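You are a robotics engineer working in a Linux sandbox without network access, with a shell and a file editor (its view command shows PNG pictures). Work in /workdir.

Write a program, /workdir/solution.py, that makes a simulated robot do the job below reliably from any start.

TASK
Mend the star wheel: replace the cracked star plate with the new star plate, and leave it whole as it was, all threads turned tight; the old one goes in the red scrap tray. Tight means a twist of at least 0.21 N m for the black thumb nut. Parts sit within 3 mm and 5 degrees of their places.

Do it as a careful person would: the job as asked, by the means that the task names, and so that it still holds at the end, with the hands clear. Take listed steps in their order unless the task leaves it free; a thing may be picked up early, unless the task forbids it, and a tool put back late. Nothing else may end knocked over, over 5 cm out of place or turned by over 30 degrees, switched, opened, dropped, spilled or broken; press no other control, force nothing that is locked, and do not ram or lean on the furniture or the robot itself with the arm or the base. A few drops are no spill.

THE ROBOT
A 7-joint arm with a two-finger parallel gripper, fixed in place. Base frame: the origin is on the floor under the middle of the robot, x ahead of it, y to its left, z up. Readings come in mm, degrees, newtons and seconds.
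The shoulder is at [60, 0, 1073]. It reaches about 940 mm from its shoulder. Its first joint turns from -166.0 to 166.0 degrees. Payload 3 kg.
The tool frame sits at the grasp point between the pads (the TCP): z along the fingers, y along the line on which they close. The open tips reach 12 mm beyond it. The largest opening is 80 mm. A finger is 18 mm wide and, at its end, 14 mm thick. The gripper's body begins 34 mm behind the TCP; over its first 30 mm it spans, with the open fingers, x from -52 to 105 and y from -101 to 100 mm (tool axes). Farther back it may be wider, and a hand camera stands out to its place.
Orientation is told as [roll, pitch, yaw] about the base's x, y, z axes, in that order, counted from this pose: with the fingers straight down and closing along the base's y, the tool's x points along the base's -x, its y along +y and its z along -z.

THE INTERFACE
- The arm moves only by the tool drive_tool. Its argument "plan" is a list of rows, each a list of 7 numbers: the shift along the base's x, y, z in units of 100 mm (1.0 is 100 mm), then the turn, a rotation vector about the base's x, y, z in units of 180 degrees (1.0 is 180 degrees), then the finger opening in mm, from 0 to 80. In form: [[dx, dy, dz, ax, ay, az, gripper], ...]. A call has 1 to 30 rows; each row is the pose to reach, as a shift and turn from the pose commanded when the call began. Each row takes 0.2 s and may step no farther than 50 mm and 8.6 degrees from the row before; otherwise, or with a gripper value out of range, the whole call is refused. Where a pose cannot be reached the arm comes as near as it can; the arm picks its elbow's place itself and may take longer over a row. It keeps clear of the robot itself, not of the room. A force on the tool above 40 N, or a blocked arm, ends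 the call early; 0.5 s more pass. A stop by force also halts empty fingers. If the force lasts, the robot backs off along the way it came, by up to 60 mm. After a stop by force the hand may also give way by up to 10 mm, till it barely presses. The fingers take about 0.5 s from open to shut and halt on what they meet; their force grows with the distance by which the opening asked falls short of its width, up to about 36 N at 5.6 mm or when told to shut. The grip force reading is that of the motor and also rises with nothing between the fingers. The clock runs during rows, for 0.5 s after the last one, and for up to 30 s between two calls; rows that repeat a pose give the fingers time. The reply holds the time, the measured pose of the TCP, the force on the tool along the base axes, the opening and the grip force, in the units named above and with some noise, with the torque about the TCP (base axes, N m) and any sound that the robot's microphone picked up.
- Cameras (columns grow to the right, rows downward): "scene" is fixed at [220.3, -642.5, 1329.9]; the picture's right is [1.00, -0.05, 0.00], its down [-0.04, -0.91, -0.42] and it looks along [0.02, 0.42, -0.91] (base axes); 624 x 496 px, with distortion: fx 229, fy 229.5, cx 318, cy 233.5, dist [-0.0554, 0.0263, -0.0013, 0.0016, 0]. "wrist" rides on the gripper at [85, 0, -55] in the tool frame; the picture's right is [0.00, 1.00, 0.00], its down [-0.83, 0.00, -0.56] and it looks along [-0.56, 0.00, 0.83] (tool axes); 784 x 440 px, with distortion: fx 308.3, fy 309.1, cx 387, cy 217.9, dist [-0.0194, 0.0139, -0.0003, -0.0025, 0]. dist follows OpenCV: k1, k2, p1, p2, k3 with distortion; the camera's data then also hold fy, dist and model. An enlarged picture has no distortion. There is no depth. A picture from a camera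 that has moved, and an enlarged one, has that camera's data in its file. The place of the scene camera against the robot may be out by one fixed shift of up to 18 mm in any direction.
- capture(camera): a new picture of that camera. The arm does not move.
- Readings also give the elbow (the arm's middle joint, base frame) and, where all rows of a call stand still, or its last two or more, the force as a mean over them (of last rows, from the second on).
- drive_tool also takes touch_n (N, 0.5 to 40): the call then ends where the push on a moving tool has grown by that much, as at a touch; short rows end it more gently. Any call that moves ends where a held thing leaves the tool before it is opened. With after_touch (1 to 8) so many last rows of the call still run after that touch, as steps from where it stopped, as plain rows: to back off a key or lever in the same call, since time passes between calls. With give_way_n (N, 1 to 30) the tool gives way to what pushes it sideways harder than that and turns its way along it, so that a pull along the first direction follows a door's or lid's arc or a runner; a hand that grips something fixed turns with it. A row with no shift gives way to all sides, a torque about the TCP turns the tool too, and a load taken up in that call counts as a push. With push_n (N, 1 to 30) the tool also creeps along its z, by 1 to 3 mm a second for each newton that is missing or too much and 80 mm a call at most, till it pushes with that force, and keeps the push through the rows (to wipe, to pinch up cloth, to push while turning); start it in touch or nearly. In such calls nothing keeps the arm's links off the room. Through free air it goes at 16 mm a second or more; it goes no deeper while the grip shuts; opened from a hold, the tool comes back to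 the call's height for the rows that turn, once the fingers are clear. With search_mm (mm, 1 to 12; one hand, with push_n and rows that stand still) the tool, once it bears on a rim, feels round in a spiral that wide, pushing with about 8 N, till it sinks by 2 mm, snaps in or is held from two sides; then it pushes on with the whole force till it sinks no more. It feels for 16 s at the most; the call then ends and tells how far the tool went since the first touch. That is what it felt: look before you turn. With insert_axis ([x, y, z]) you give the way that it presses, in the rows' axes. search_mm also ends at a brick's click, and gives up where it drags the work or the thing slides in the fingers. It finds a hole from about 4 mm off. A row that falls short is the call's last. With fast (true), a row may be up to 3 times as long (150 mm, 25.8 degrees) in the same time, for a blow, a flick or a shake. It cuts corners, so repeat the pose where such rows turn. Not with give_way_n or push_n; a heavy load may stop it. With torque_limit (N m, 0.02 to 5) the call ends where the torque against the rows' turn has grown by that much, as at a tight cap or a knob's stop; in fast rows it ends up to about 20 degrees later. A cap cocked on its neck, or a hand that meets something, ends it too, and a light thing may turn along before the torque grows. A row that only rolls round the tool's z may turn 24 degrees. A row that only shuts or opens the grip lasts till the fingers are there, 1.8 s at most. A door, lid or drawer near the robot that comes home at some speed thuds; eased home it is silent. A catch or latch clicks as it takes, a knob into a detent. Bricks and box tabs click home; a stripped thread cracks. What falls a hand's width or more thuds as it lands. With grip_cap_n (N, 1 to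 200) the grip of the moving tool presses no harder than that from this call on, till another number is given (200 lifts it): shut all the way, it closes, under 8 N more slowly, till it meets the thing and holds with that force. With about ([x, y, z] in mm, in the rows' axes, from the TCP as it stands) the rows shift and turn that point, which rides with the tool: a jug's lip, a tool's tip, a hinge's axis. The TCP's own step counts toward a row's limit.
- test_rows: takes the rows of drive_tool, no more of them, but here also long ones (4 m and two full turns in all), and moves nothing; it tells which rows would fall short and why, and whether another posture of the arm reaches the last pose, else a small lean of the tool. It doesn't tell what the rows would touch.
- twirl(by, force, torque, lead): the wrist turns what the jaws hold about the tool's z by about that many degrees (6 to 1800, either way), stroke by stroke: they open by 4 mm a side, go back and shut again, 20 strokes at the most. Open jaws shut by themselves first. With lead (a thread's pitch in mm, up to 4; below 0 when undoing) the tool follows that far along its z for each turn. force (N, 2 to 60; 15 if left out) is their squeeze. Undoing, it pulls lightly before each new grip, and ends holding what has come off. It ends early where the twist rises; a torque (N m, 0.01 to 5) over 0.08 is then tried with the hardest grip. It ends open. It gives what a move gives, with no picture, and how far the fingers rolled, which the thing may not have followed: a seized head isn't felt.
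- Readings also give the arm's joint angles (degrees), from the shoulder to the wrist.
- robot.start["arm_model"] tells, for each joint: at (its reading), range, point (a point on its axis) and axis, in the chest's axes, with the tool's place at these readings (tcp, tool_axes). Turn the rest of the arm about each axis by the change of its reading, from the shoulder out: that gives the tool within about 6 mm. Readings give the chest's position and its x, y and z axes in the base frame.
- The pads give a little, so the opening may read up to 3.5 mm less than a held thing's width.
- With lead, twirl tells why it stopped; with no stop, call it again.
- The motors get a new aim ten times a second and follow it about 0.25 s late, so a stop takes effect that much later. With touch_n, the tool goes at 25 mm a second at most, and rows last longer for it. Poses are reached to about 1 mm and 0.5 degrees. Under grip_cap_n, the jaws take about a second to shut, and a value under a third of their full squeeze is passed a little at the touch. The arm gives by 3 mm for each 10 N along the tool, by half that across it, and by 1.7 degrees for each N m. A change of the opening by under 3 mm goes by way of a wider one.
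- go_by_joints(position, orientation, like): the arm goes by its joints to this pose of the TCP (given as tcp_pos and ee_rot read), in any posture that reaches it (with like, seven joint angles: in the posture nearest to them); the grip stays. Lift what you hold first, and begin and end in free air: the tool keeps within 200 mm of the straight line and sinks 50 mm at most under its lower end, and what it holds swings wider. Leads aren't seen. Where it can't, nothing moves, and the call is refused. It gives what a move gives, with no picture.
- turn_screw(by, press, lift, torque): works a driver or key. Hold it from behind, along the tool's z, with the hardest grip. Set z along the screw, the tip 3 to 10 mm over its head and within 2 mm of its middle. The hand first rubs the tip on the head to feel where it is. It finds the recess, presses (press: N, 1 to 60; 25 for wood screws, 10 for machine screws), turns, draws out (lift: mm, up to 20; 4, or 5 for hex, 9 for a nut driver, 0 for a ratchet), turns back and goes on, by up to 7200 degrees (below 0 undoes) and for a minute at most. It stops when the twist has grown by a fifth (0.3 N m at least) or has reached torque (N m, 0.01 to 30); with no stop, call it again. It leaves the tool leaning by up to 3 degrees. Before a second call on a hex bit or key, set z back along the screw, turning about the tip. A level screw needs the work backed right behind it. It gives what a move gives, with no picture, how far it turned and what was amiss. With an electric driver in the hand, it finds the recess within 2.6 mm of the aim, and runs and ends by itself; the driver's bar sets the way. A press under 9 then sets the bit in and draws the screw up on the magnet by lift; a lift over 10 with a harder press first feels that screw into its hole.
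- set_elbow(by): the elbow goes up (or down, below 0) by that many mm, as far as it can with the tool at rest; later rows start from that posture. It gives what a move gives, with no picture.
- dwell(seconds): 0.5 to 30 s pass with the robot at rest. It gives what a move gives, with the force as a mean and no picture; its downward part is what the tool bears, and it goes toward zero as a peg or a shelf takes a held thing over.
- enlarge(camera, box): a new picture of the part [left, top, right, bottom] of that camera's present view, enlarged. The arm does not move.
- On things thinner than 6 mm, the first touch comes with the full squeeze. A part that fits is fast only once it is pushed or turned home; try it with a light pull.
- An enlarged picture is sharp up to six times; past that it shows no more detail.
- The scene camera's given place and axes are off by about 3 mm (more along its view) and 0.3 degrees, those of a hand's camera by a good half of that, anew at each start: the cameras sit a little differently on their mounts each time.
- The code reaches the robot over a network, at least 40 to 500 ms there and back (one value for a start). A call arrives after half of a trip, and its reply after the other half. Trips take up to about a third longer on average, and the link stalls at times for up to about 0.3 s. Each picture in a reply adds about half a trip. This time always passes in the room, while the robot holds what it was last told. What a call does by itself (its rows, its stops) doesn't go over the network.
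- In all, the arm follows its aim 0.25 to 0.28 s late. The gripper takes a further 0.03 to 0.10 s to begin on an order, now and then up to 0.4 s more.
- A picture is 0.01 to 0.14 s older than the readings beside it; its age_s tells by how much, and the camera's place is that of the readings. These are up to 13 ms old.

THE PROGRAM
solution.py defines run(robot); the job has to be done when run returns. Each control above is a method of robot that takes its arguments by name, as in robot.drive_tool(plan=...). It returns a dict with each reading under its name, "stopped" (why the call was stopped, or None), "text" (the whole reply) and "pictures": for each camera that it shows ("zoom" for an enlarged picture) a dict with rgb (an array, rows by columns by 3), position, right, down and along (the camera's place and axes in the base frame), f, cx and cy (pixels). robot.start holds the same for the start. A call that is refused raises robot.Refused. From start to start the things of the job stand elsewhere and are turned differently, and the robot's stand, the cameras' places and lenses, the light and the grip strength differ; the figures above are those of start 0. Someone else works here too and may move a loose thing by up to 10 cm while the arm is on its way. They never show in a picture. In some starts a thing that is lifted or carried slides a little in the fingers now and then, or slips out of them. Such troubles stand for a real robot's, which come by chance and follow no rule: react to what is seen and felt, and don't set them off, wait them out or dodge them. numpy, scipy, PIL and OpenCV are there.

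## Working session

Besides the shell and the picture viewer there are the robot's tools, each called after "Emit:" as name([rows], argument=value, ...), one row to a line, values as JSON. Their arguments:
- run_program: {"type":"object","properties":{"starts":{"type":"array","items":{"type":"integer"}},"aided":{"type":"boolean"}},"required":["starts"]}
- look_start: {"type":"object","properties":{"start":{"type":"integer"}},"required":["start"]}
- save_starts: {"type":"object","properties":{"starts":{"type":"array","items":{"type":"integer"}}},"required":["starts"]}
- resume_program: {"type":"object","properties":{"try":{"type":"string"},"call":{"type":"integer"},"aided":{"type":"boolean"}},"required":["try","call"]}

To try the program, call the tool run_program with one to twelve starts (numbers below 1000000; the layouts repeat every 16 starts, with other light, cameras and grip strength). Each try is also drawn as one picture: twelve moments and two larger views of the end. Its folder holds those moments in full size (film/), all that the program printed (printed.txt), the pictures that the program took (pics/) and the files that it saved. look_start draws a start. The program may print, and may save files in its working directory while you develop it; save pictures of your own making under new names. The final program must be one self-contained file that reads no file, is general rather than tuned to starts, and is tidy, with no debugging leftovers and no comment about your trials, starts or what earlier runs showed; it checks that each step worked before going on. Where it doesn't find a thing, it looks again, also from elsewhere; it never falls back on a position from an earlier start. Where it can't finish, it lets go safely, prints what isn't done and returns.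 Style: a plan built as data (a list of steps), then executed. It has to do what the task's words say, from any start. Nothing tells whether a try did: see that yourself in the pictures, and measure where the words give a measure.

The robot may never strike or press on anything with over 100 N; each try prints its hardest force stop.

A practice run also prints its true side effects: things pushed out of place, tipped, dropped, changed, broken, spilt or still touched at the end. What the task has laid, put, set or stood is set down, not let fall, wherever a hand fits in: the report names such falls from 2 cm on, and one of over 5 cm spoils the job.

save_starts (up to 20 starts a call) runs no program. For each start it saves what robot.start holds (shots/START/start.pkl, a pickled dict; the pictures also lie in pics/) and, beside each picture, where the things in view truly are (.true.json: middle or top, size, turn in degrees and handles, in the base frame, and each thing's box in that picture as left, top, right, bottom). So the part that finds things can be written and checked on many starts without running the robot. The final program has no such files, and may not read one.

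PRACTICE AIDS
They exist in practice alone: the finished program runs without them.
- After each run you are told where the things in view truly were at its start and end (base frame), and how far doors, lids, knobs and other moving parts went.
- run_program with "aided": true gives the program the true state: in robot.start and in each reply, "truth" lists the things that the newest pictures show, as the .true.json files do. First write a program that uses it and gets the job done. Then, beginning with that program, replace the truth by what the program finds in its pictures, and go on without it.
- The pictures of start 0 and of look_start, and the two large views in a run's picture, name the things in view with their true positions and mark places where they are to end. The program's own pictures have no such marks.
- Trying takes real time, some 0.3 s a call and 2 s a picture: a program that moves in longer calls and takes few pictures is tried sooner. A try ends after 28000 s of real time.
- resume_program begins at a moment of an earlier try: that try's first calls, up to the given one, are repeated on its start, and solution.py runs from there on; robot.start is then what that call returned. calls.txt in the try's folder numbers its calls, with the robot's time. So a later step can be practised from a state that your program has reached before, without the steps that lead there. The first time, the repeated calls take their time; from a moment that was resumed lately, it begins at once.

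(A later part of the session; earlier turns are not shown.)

```bash
cd /workdir; awk '$2>780 && $2<1010' runs/037_start1634/calls.txt | awk '{printf "%s:%s:%s  ", $1,$2,$4} END{print ""}' | fold -w 200; ls runs/037_start1634/pics | grep png | awk -F_ '$1>225 && $1<345' | tr '\n' ' '; cat tmp/mont.py; cat runs/037_start1634/pics/004_wrist.json
```

```text
206:780.4:capture  207:782.9:drive_tool  208:784.4:dwell  209:784.7:capture  210:786.0:drive_tool  211:787.5:drive_tool  212:789.0:dwell  213:789.5:capture  214:791.4:drive_tool  215:792.6:drive_tool 
 216:793.6:drive_tool  217:794.7:drive_tool  218:797.0:drive_tool  219:798.7:drive_tool  220:803.2:drive_tool  221:804.4:drive_tool  222:804.8:capture  223:807.2:drive_tool  224:807.6:capture  225:809
.0:drive_tool  226:811.5:drive_tool  227:813.1:drive_tool  228:815.3:drive_tool  229:817.0:drive_tool  230:819.3:drive_tool  231:820.6:dwell  232:821.0:capture  233:823.5:drive_tool  234:824.9:dwell  
235:825.3:capture  236:827.7:drive_tool  237:829.1:dwell  238:829.5:capture  239:833.0:drive_tool  240:834.4:dwell  241:834.8:capture  242:837.2:drive_tool  243:838.6:dwell  244:839.0:capture  245:840
.8:drive_tool  246:842.2:dwell  247:842.6:capture  248:846.7:drive_tool  249:848.1:dwell  250:848.6:capture  251:854.0:drive_tool  252:855.4:dwell  253:855.7:capture  254:859.7:drive_tool  255:861.2:d
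rive_tool  256:865.4:drive_tool  257:866.5:drive_tool  258:869.0:drive_tool  259:870.8:drive_tool  260:872.4:drive_tool  261:877.3:drive_tool  262:879.1:drive_tool  263:880.5:drive_tool  264:883.9:dri
ve_tool  265:885.6:drive_tool  266:887.5:drive_tool  267:890.1:drive_tool  268:891.5:dwell  269:891.8:capture  270:893.6:drive_tool  271:895.0:dwell  272:895.4:capture  273:897.1:drive_tool  274:898.5
:dwell  275:898.8:capture  276:902.9:drive_tool  277:904.2:dwell  278:904.7:capture  279:906.3:drive_tool  280:907.8:dwell  281:908.1:capture  282:909.8:drive_tool  283:911.2:dwell  284:911.5:capture 
 285:917.5:drive_tool  286:918.9:dwell  287:919.3:capture  288:921.0:drive_tool  289:922.3:dwell  290:922.7:capture  291:924.4:drive_tool  292:925.8:dwell  293:926.2:capture  294:929.0:drive_tool  295
:930.4:dwell  296:930.8:capture  297:932.5:drive_tool  298:933.8:dwell  299:934.3:capture  300:935.9:drive_tool  301:937.3:dwell  302:937.6:capture  303:940.9:drive_tool  304:942.2:dwell  305:942.6:ca
pture  306:944.3:drive_tool  307:945.8:dwell  308:946.2:capture  309:947.9:drive_tool  310:949.3:dwell  311:949.7:capture  312:953.8:drive_tool  313:955.2:dwell  314:955.5:capture  315:957.2:drive_too
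l  316:958.5:dwell  317:958.9:capture  318:960.6:drive_tool  319:962.0:dwell  320:962.5:capture  321:968.7:drive_tool  322:970.1:dwell  323:970.4:capture  324:972.9:drive_tool  325:974.3:dwell  326:97
4.6:capture  327:976.3:drive_tool  328:977.6:dwell  329:978.0:capture  330:980.9:drive_tool  331:982.2:dwell  332:982.7:capture  333:984.4:drive_tool  334:985.8:dwell  335:986.2:capture  336:987.9:dri
ve_tool  337:989.3:dwell  338:989.6:capture  339:992.8:drive_tool  340:994.2:dwell  341:994.6:capture  342:996.2:drive_tool  343:997.6:dwell  344:998.0:capture  345:999.6:drive_tool  346:1001.1:dwell 
 347:1001.5:capture  348:1007.4:drive_tool  349:1008.8:dwell  350:1009.1:capture  
230_wrist.png 233_wrist.png 236_wrist.png 240_wrist.png 249_wrist.png 251_wrist.png 260_wrist.png 263_wrist.png 266_wrist.png 269_wrist.png 272_wrist.png 275_wrist.png 278_wrist.png 281_wrist.png 298_wrist.png 301_wrist.png 304_wrist.png 307_wrist.png 310_wrist.png 314_wrist.png 317_wrist.png 320_wrist.png 323_wrist.png 326_wrist.png 329_wrist.png 332_wrist.png 335_wrist.png 338_wrist.png 341_wrist.png 344_wrist.png import sys, cv2, numpy as np
out=sys.argv[1]; cols=int(sys.argv[2]); sc=float(sys.argv[3]); fs=sys.argv[4:]
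ims=[cv2.imread(f) for f in fs]
h=max(i.shape[0] for i in ims); w=max(i.shape[1] for i in ims)
T=[]
for i,f in zip(ims,fs):
    c=np.zeros((h,w,3),np.uint8); c[:i.shape[0],:i.shape[1]]=i
    c=cv2.resize(c,None,fx=sc,fy=sc,interpolation=cv2.INTER_AREA if sc<1 else cv2.INTER_CUBIC)
    cv2.putText(c,f.split('/')[-1][:-4],(5,18),0,0.55,(0,255,255),1); T.append(c)
while len(T)%cols: T.append(np.zeros_like(T[0]))
cv2.imwrite(out,np.vstack([np.hstack(T[i:i+cols]) for i in range(0,len(T),cols)]))
{"position": [56.9, 388.1, 1108.7], "right": [0.0004, 1.0, -0.0005], "down": [0.8269, -0.0, 0.5624], "along": [0.5624, -0.0007, -0.8269], "f": 308.3, "cx": 387.0, "cy": 217.9, "fy": 309.1, "dist": [-0.0194, 0.0139, -0.0003, -0.0025, 0], "model": "radial", "age_s": 0.043}
```

```bash
cd /workdir/runs/037_start1634/pics; python3 /workdir/tmp/mont.py /workdir/tmp/m.png 4 0.5 230_wrist.png 233_wrist.png 236_wrist.png 240_wrist.png 249_wrist.png 251_wrist.png 260_wrist.png 263_wrist.png 266_wrist.png 269_wrist.png 272_wrist.png 275_wrist.png 278_wrist.png 281_wrist.png 298_wrist.png 301_wrist.png 304_wrist.png 307_wrist.png 310_wrist.png 314_wrist.png; for i in 251 260 281 298; do cut -c1-60 ${i}_wrist.json; echo; done
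```

```text
{"position": [489.6, 286.1, 961.5], "right": [-0.7038, 0.710

{"position": [558.6, 225.2, 961.2], "right": [-0.7055, 0.708

{"position": [128.3, 517.4, 1080.7], "right": [-0.7085, 0.70

{"position": [725.8, -8.9, 960.9], "right": [-0.7079, 0.7063
```

View /workdir/tmp/m.png

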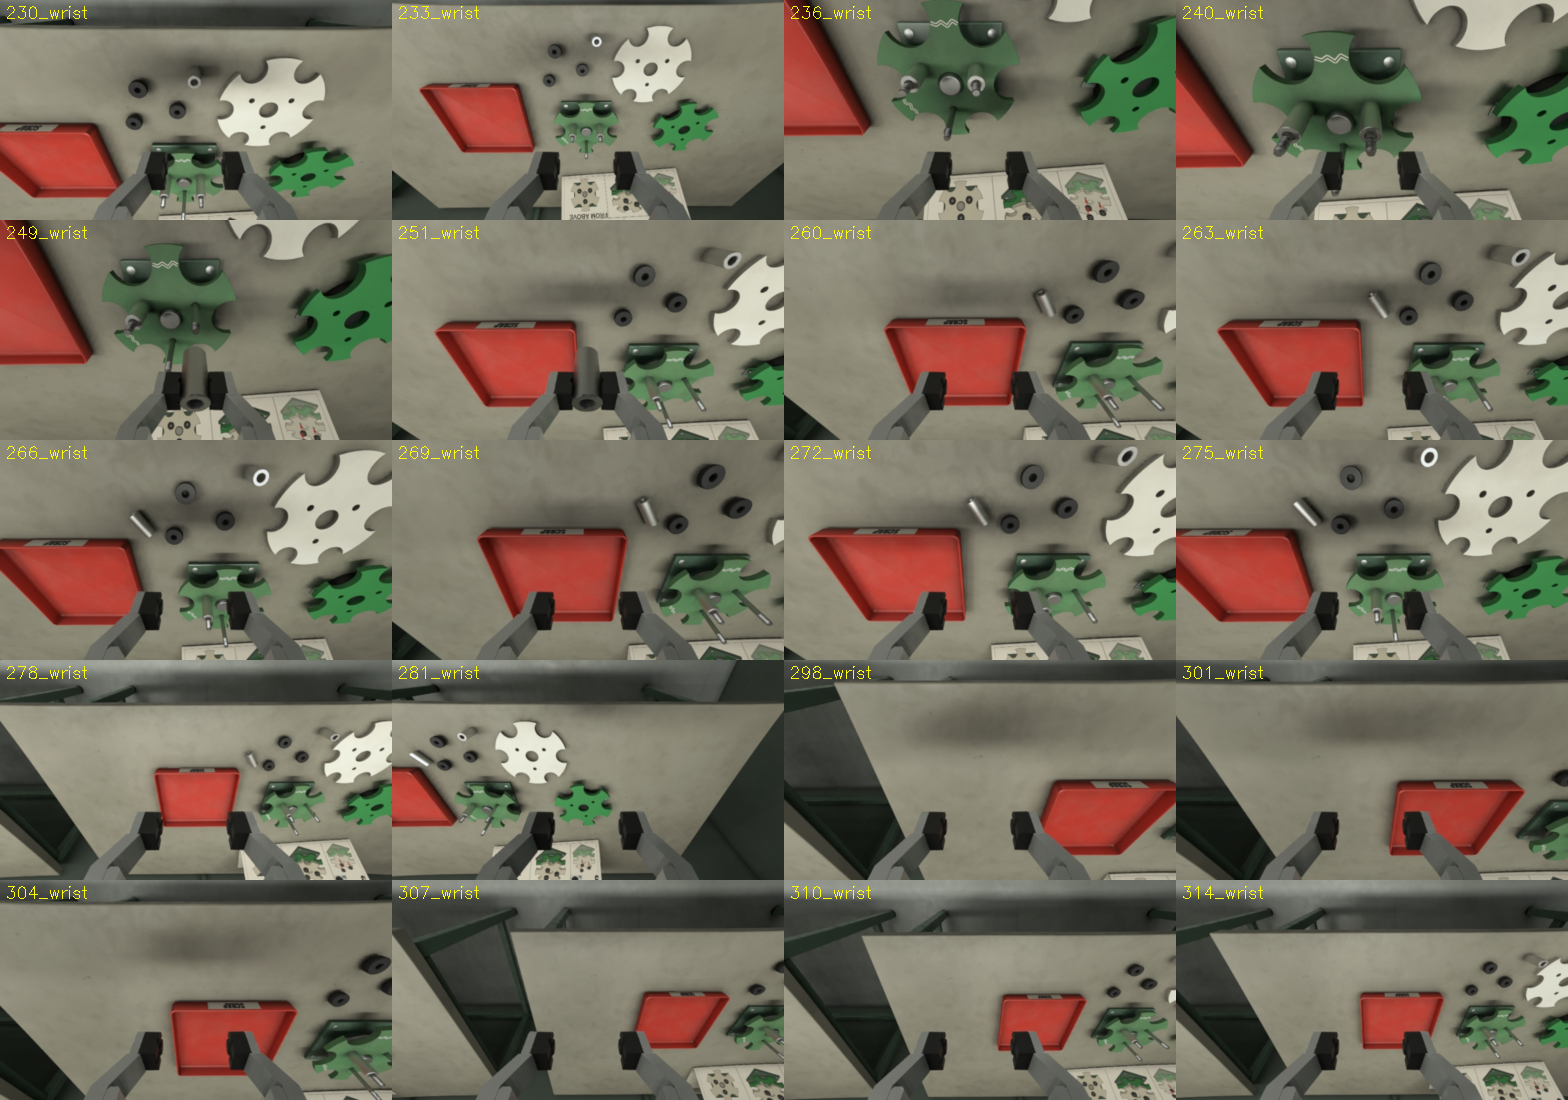

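```bash
cd /workdir/runs/037_start1633/pics; ls *_wrist.png | tail -42 | tr '\n' ' '; python3 /workdir/tmp/mont.py /workdir/tmp/m.png 5 0.42 $(ls *_wrist.png | tail -42 | head -30)
```

```text
505_wrist.png 507_wrist.png 510_wrist.png 524_wrist.png 527_wrist.png 531_wrist.png 537_wrist.png 540_wrist.png 545_wrist.png 560_wrist.png 563_wrist.png 567_wrist.png 573_wrist.png 576_wrist.png 579_wrist.png 582_wrist.png 585_wrist.png 588_wrist.png 591_wrist.png 594_wrist.png 597_wrist.png 600_wrist.png 604_wrist.png 610_wrist.png 615_wrist.png 623_wrist.png 625_wrist.png 628_wrist.png 642_wrist.png 645_wrist.png 649_wrist.png 658_wrist.png 660_wrist.png 665_wrist.png 680_wrist.png 683_wrist.png 688_wrist.png 700_wrist.png 704_wrist.png 717_wrist.png 721_wrist.png 731_wrist.png 
```

View /workdir/tmp/m.png

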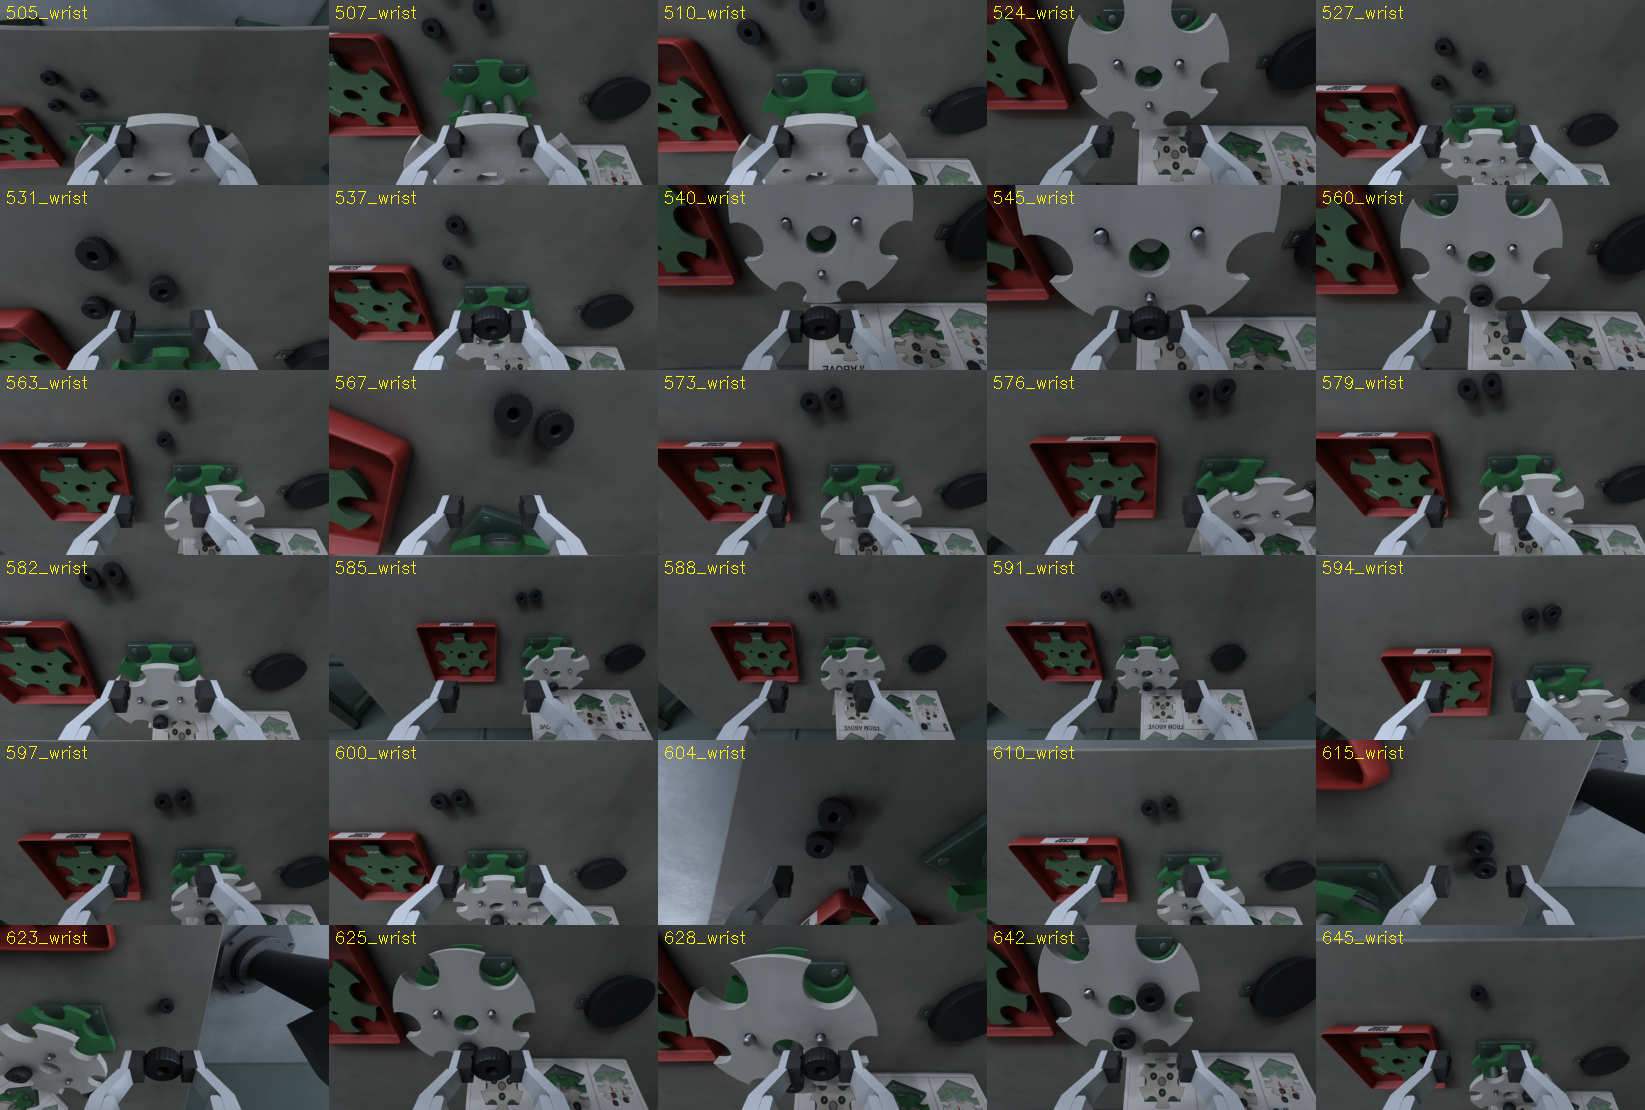

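View /workdir/runs/037_start1646/film.png

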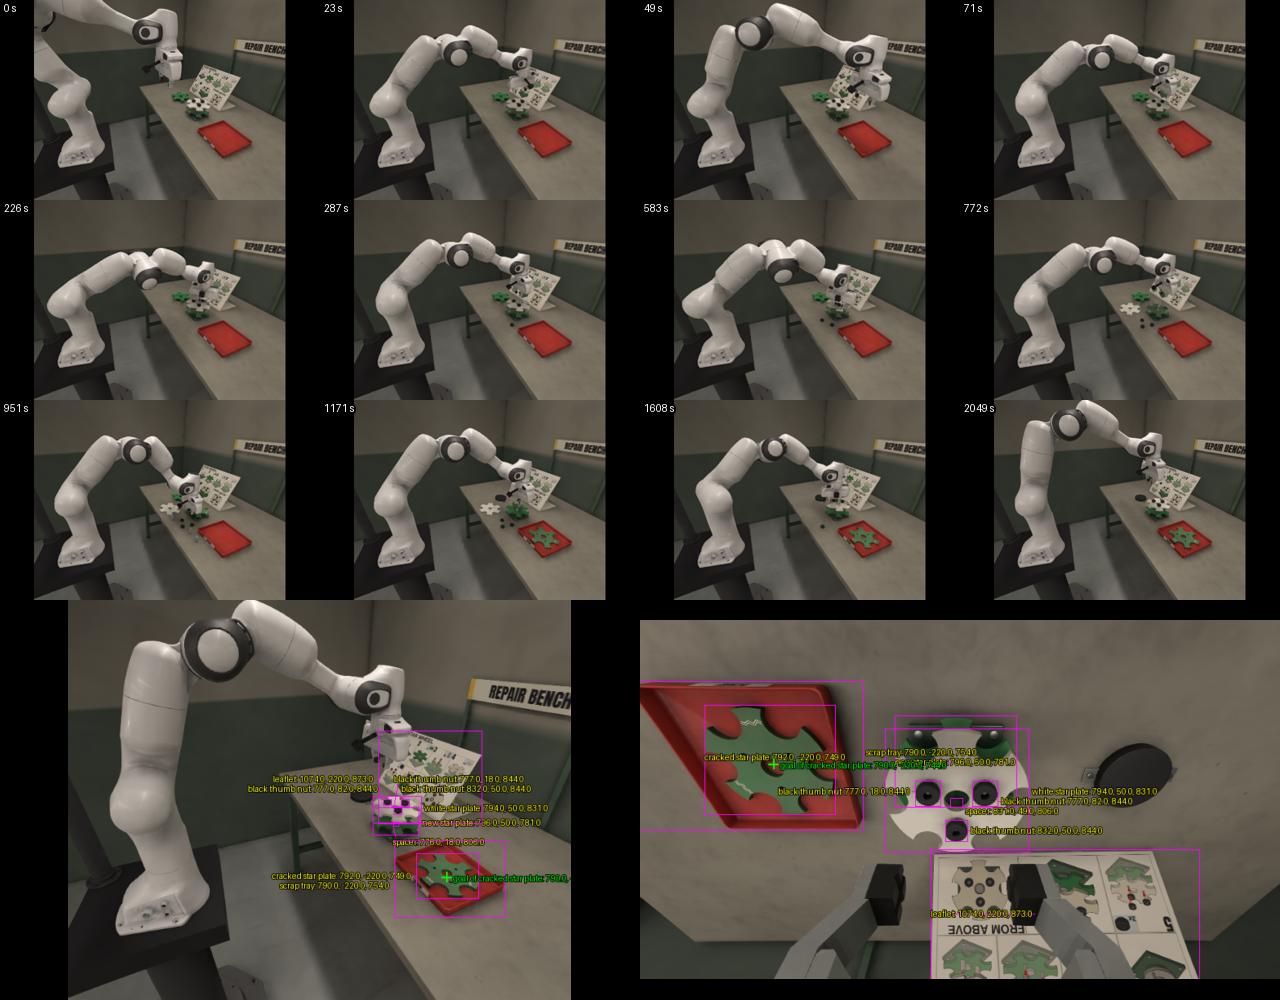

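```bash
cd /workdir; cmp solution.py runs/037_start1647/solution.py && echo "same as tried"; for s in 1632 1633 1634 1636 1637 1639 1640 1641 1643 1645 1646 1647; do echo -n "$s:$(ls -d runs/*_start$s | wc -l) "; done; echo; head -30 solution.py; grep -n "#" solution.py | grep -v -- "-----" | cut -c1-150; grep -n -i -E "start [0-9]|trial|debug|todo|earlier run" solution.py
```

```text
same as tried
1632:1 1633:1 1634:1 1636:1 1637:1 1639:1 1640:1 1641:1 1643:1 1645:1 1646:1 1647:1 
"""Mend the star wheel: strip it, scrap the cracked plate, and build it up again on the new one.

Lengths are in mm, angles in degrees and forces in newtons, all in the base frame.
"""
from contextlib import suppress
from dataclasses import dataclass
from functools import lru_cache
from itertools import islice, product

import cv2
import numpy as np
from scipy import fft
from scipy.spatial import KDTree
from scipy.spatial.transform import Rotation as Rot

# ---------------------------------------------------------------- geometry

UP = np.array([0.0, 0.0, 1.0])


def unit(v):
    return v / np.linalg.norm(v, axis=-1, keepdims=True)


def about_z(degrees):
    return Rot.from_euler("z", degrees, degrees=True)


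def about_y(degrees):
    return Rot.from_euler("y", degrees, degrees=True)
211:BOX = np.array([80.0, 80.0, 56.0])    # the space that one sweep searches
309:        scores[:, lie] *= 0.9    # gives the other lies their turn
388:        self.least_width = 0.0    # under which the fingers have lost what they held
497:            self.note(self.robot.dwell(seconds=0.5))    # the hand creeps on a little after a move
505:PITCH = 1.25          # of the studs' thread
506:STUD_TIPS = 9.0       # heights over the white plate's top face, when it is in its place
512:TIGHT = 0.32          # N m; the task asks for 0.21 at least
515:# The hand's palm, body, back, camera and the camera's stalk in its own frame: ends in x, half width and underside.
518:# Points on what is fixed of the wheel: the tips of the studs and the rims of the flange and of the foot.
538:    coloured: object  # tells from the colours of its face and of the ground round it whether it can be this
539:    share: float      # of its edges that a close picture has to show
540:    room: float       # radius of bare bench that it needs
541:    grips: tuple      # poses of the hand in the part's frame
542:    opening: float    # of the fingers, to reach over it
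543:    width: float      # that the fingers read when they hold it
544:    lies: tuple = ()  # the ways (yaw, tilt) in which a turned part can come to rest
574:    seat: Pose            # its place in the wheel, in the wheel's frame
575:    pose: Pose = None     # where it was last seen or put
576:    berth: object = None  # the spot that is kept for its foot while it is off the wheel
577:    astray: bool = False  # whether it is a turned part that may have fallen over, which one picture can't tell
678:    plain |= sizes[marks, cv2.CC_STAT_AREA] * step ** 2 < 200    # specks and stains, smaller than any part
689:        self.plan = list(plan)    # the steps still to come
692:        self.wheel = None     # the white plate's seat, with x along the stud that points away from the robot
693:        self.tray = None      # the middle of its rim
694:        self.held = None      # the part in the fingers
695:        self.in_hand = None   # its pose in the hand's frame
696:        self.missed = []      # poses of the hand that have given no hold since the last one
697:        self.lost = []        # turned parts that are out of sight or reach till the wheel is stripped
1193:            yaw = bearing(spot - self.arm.shoulder) + 90    # the wrist can lean farthest sideways
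1336:# Poses of the hand in the wheel's frame (place, yaw, pitch) from which the camera is calibrated.
```

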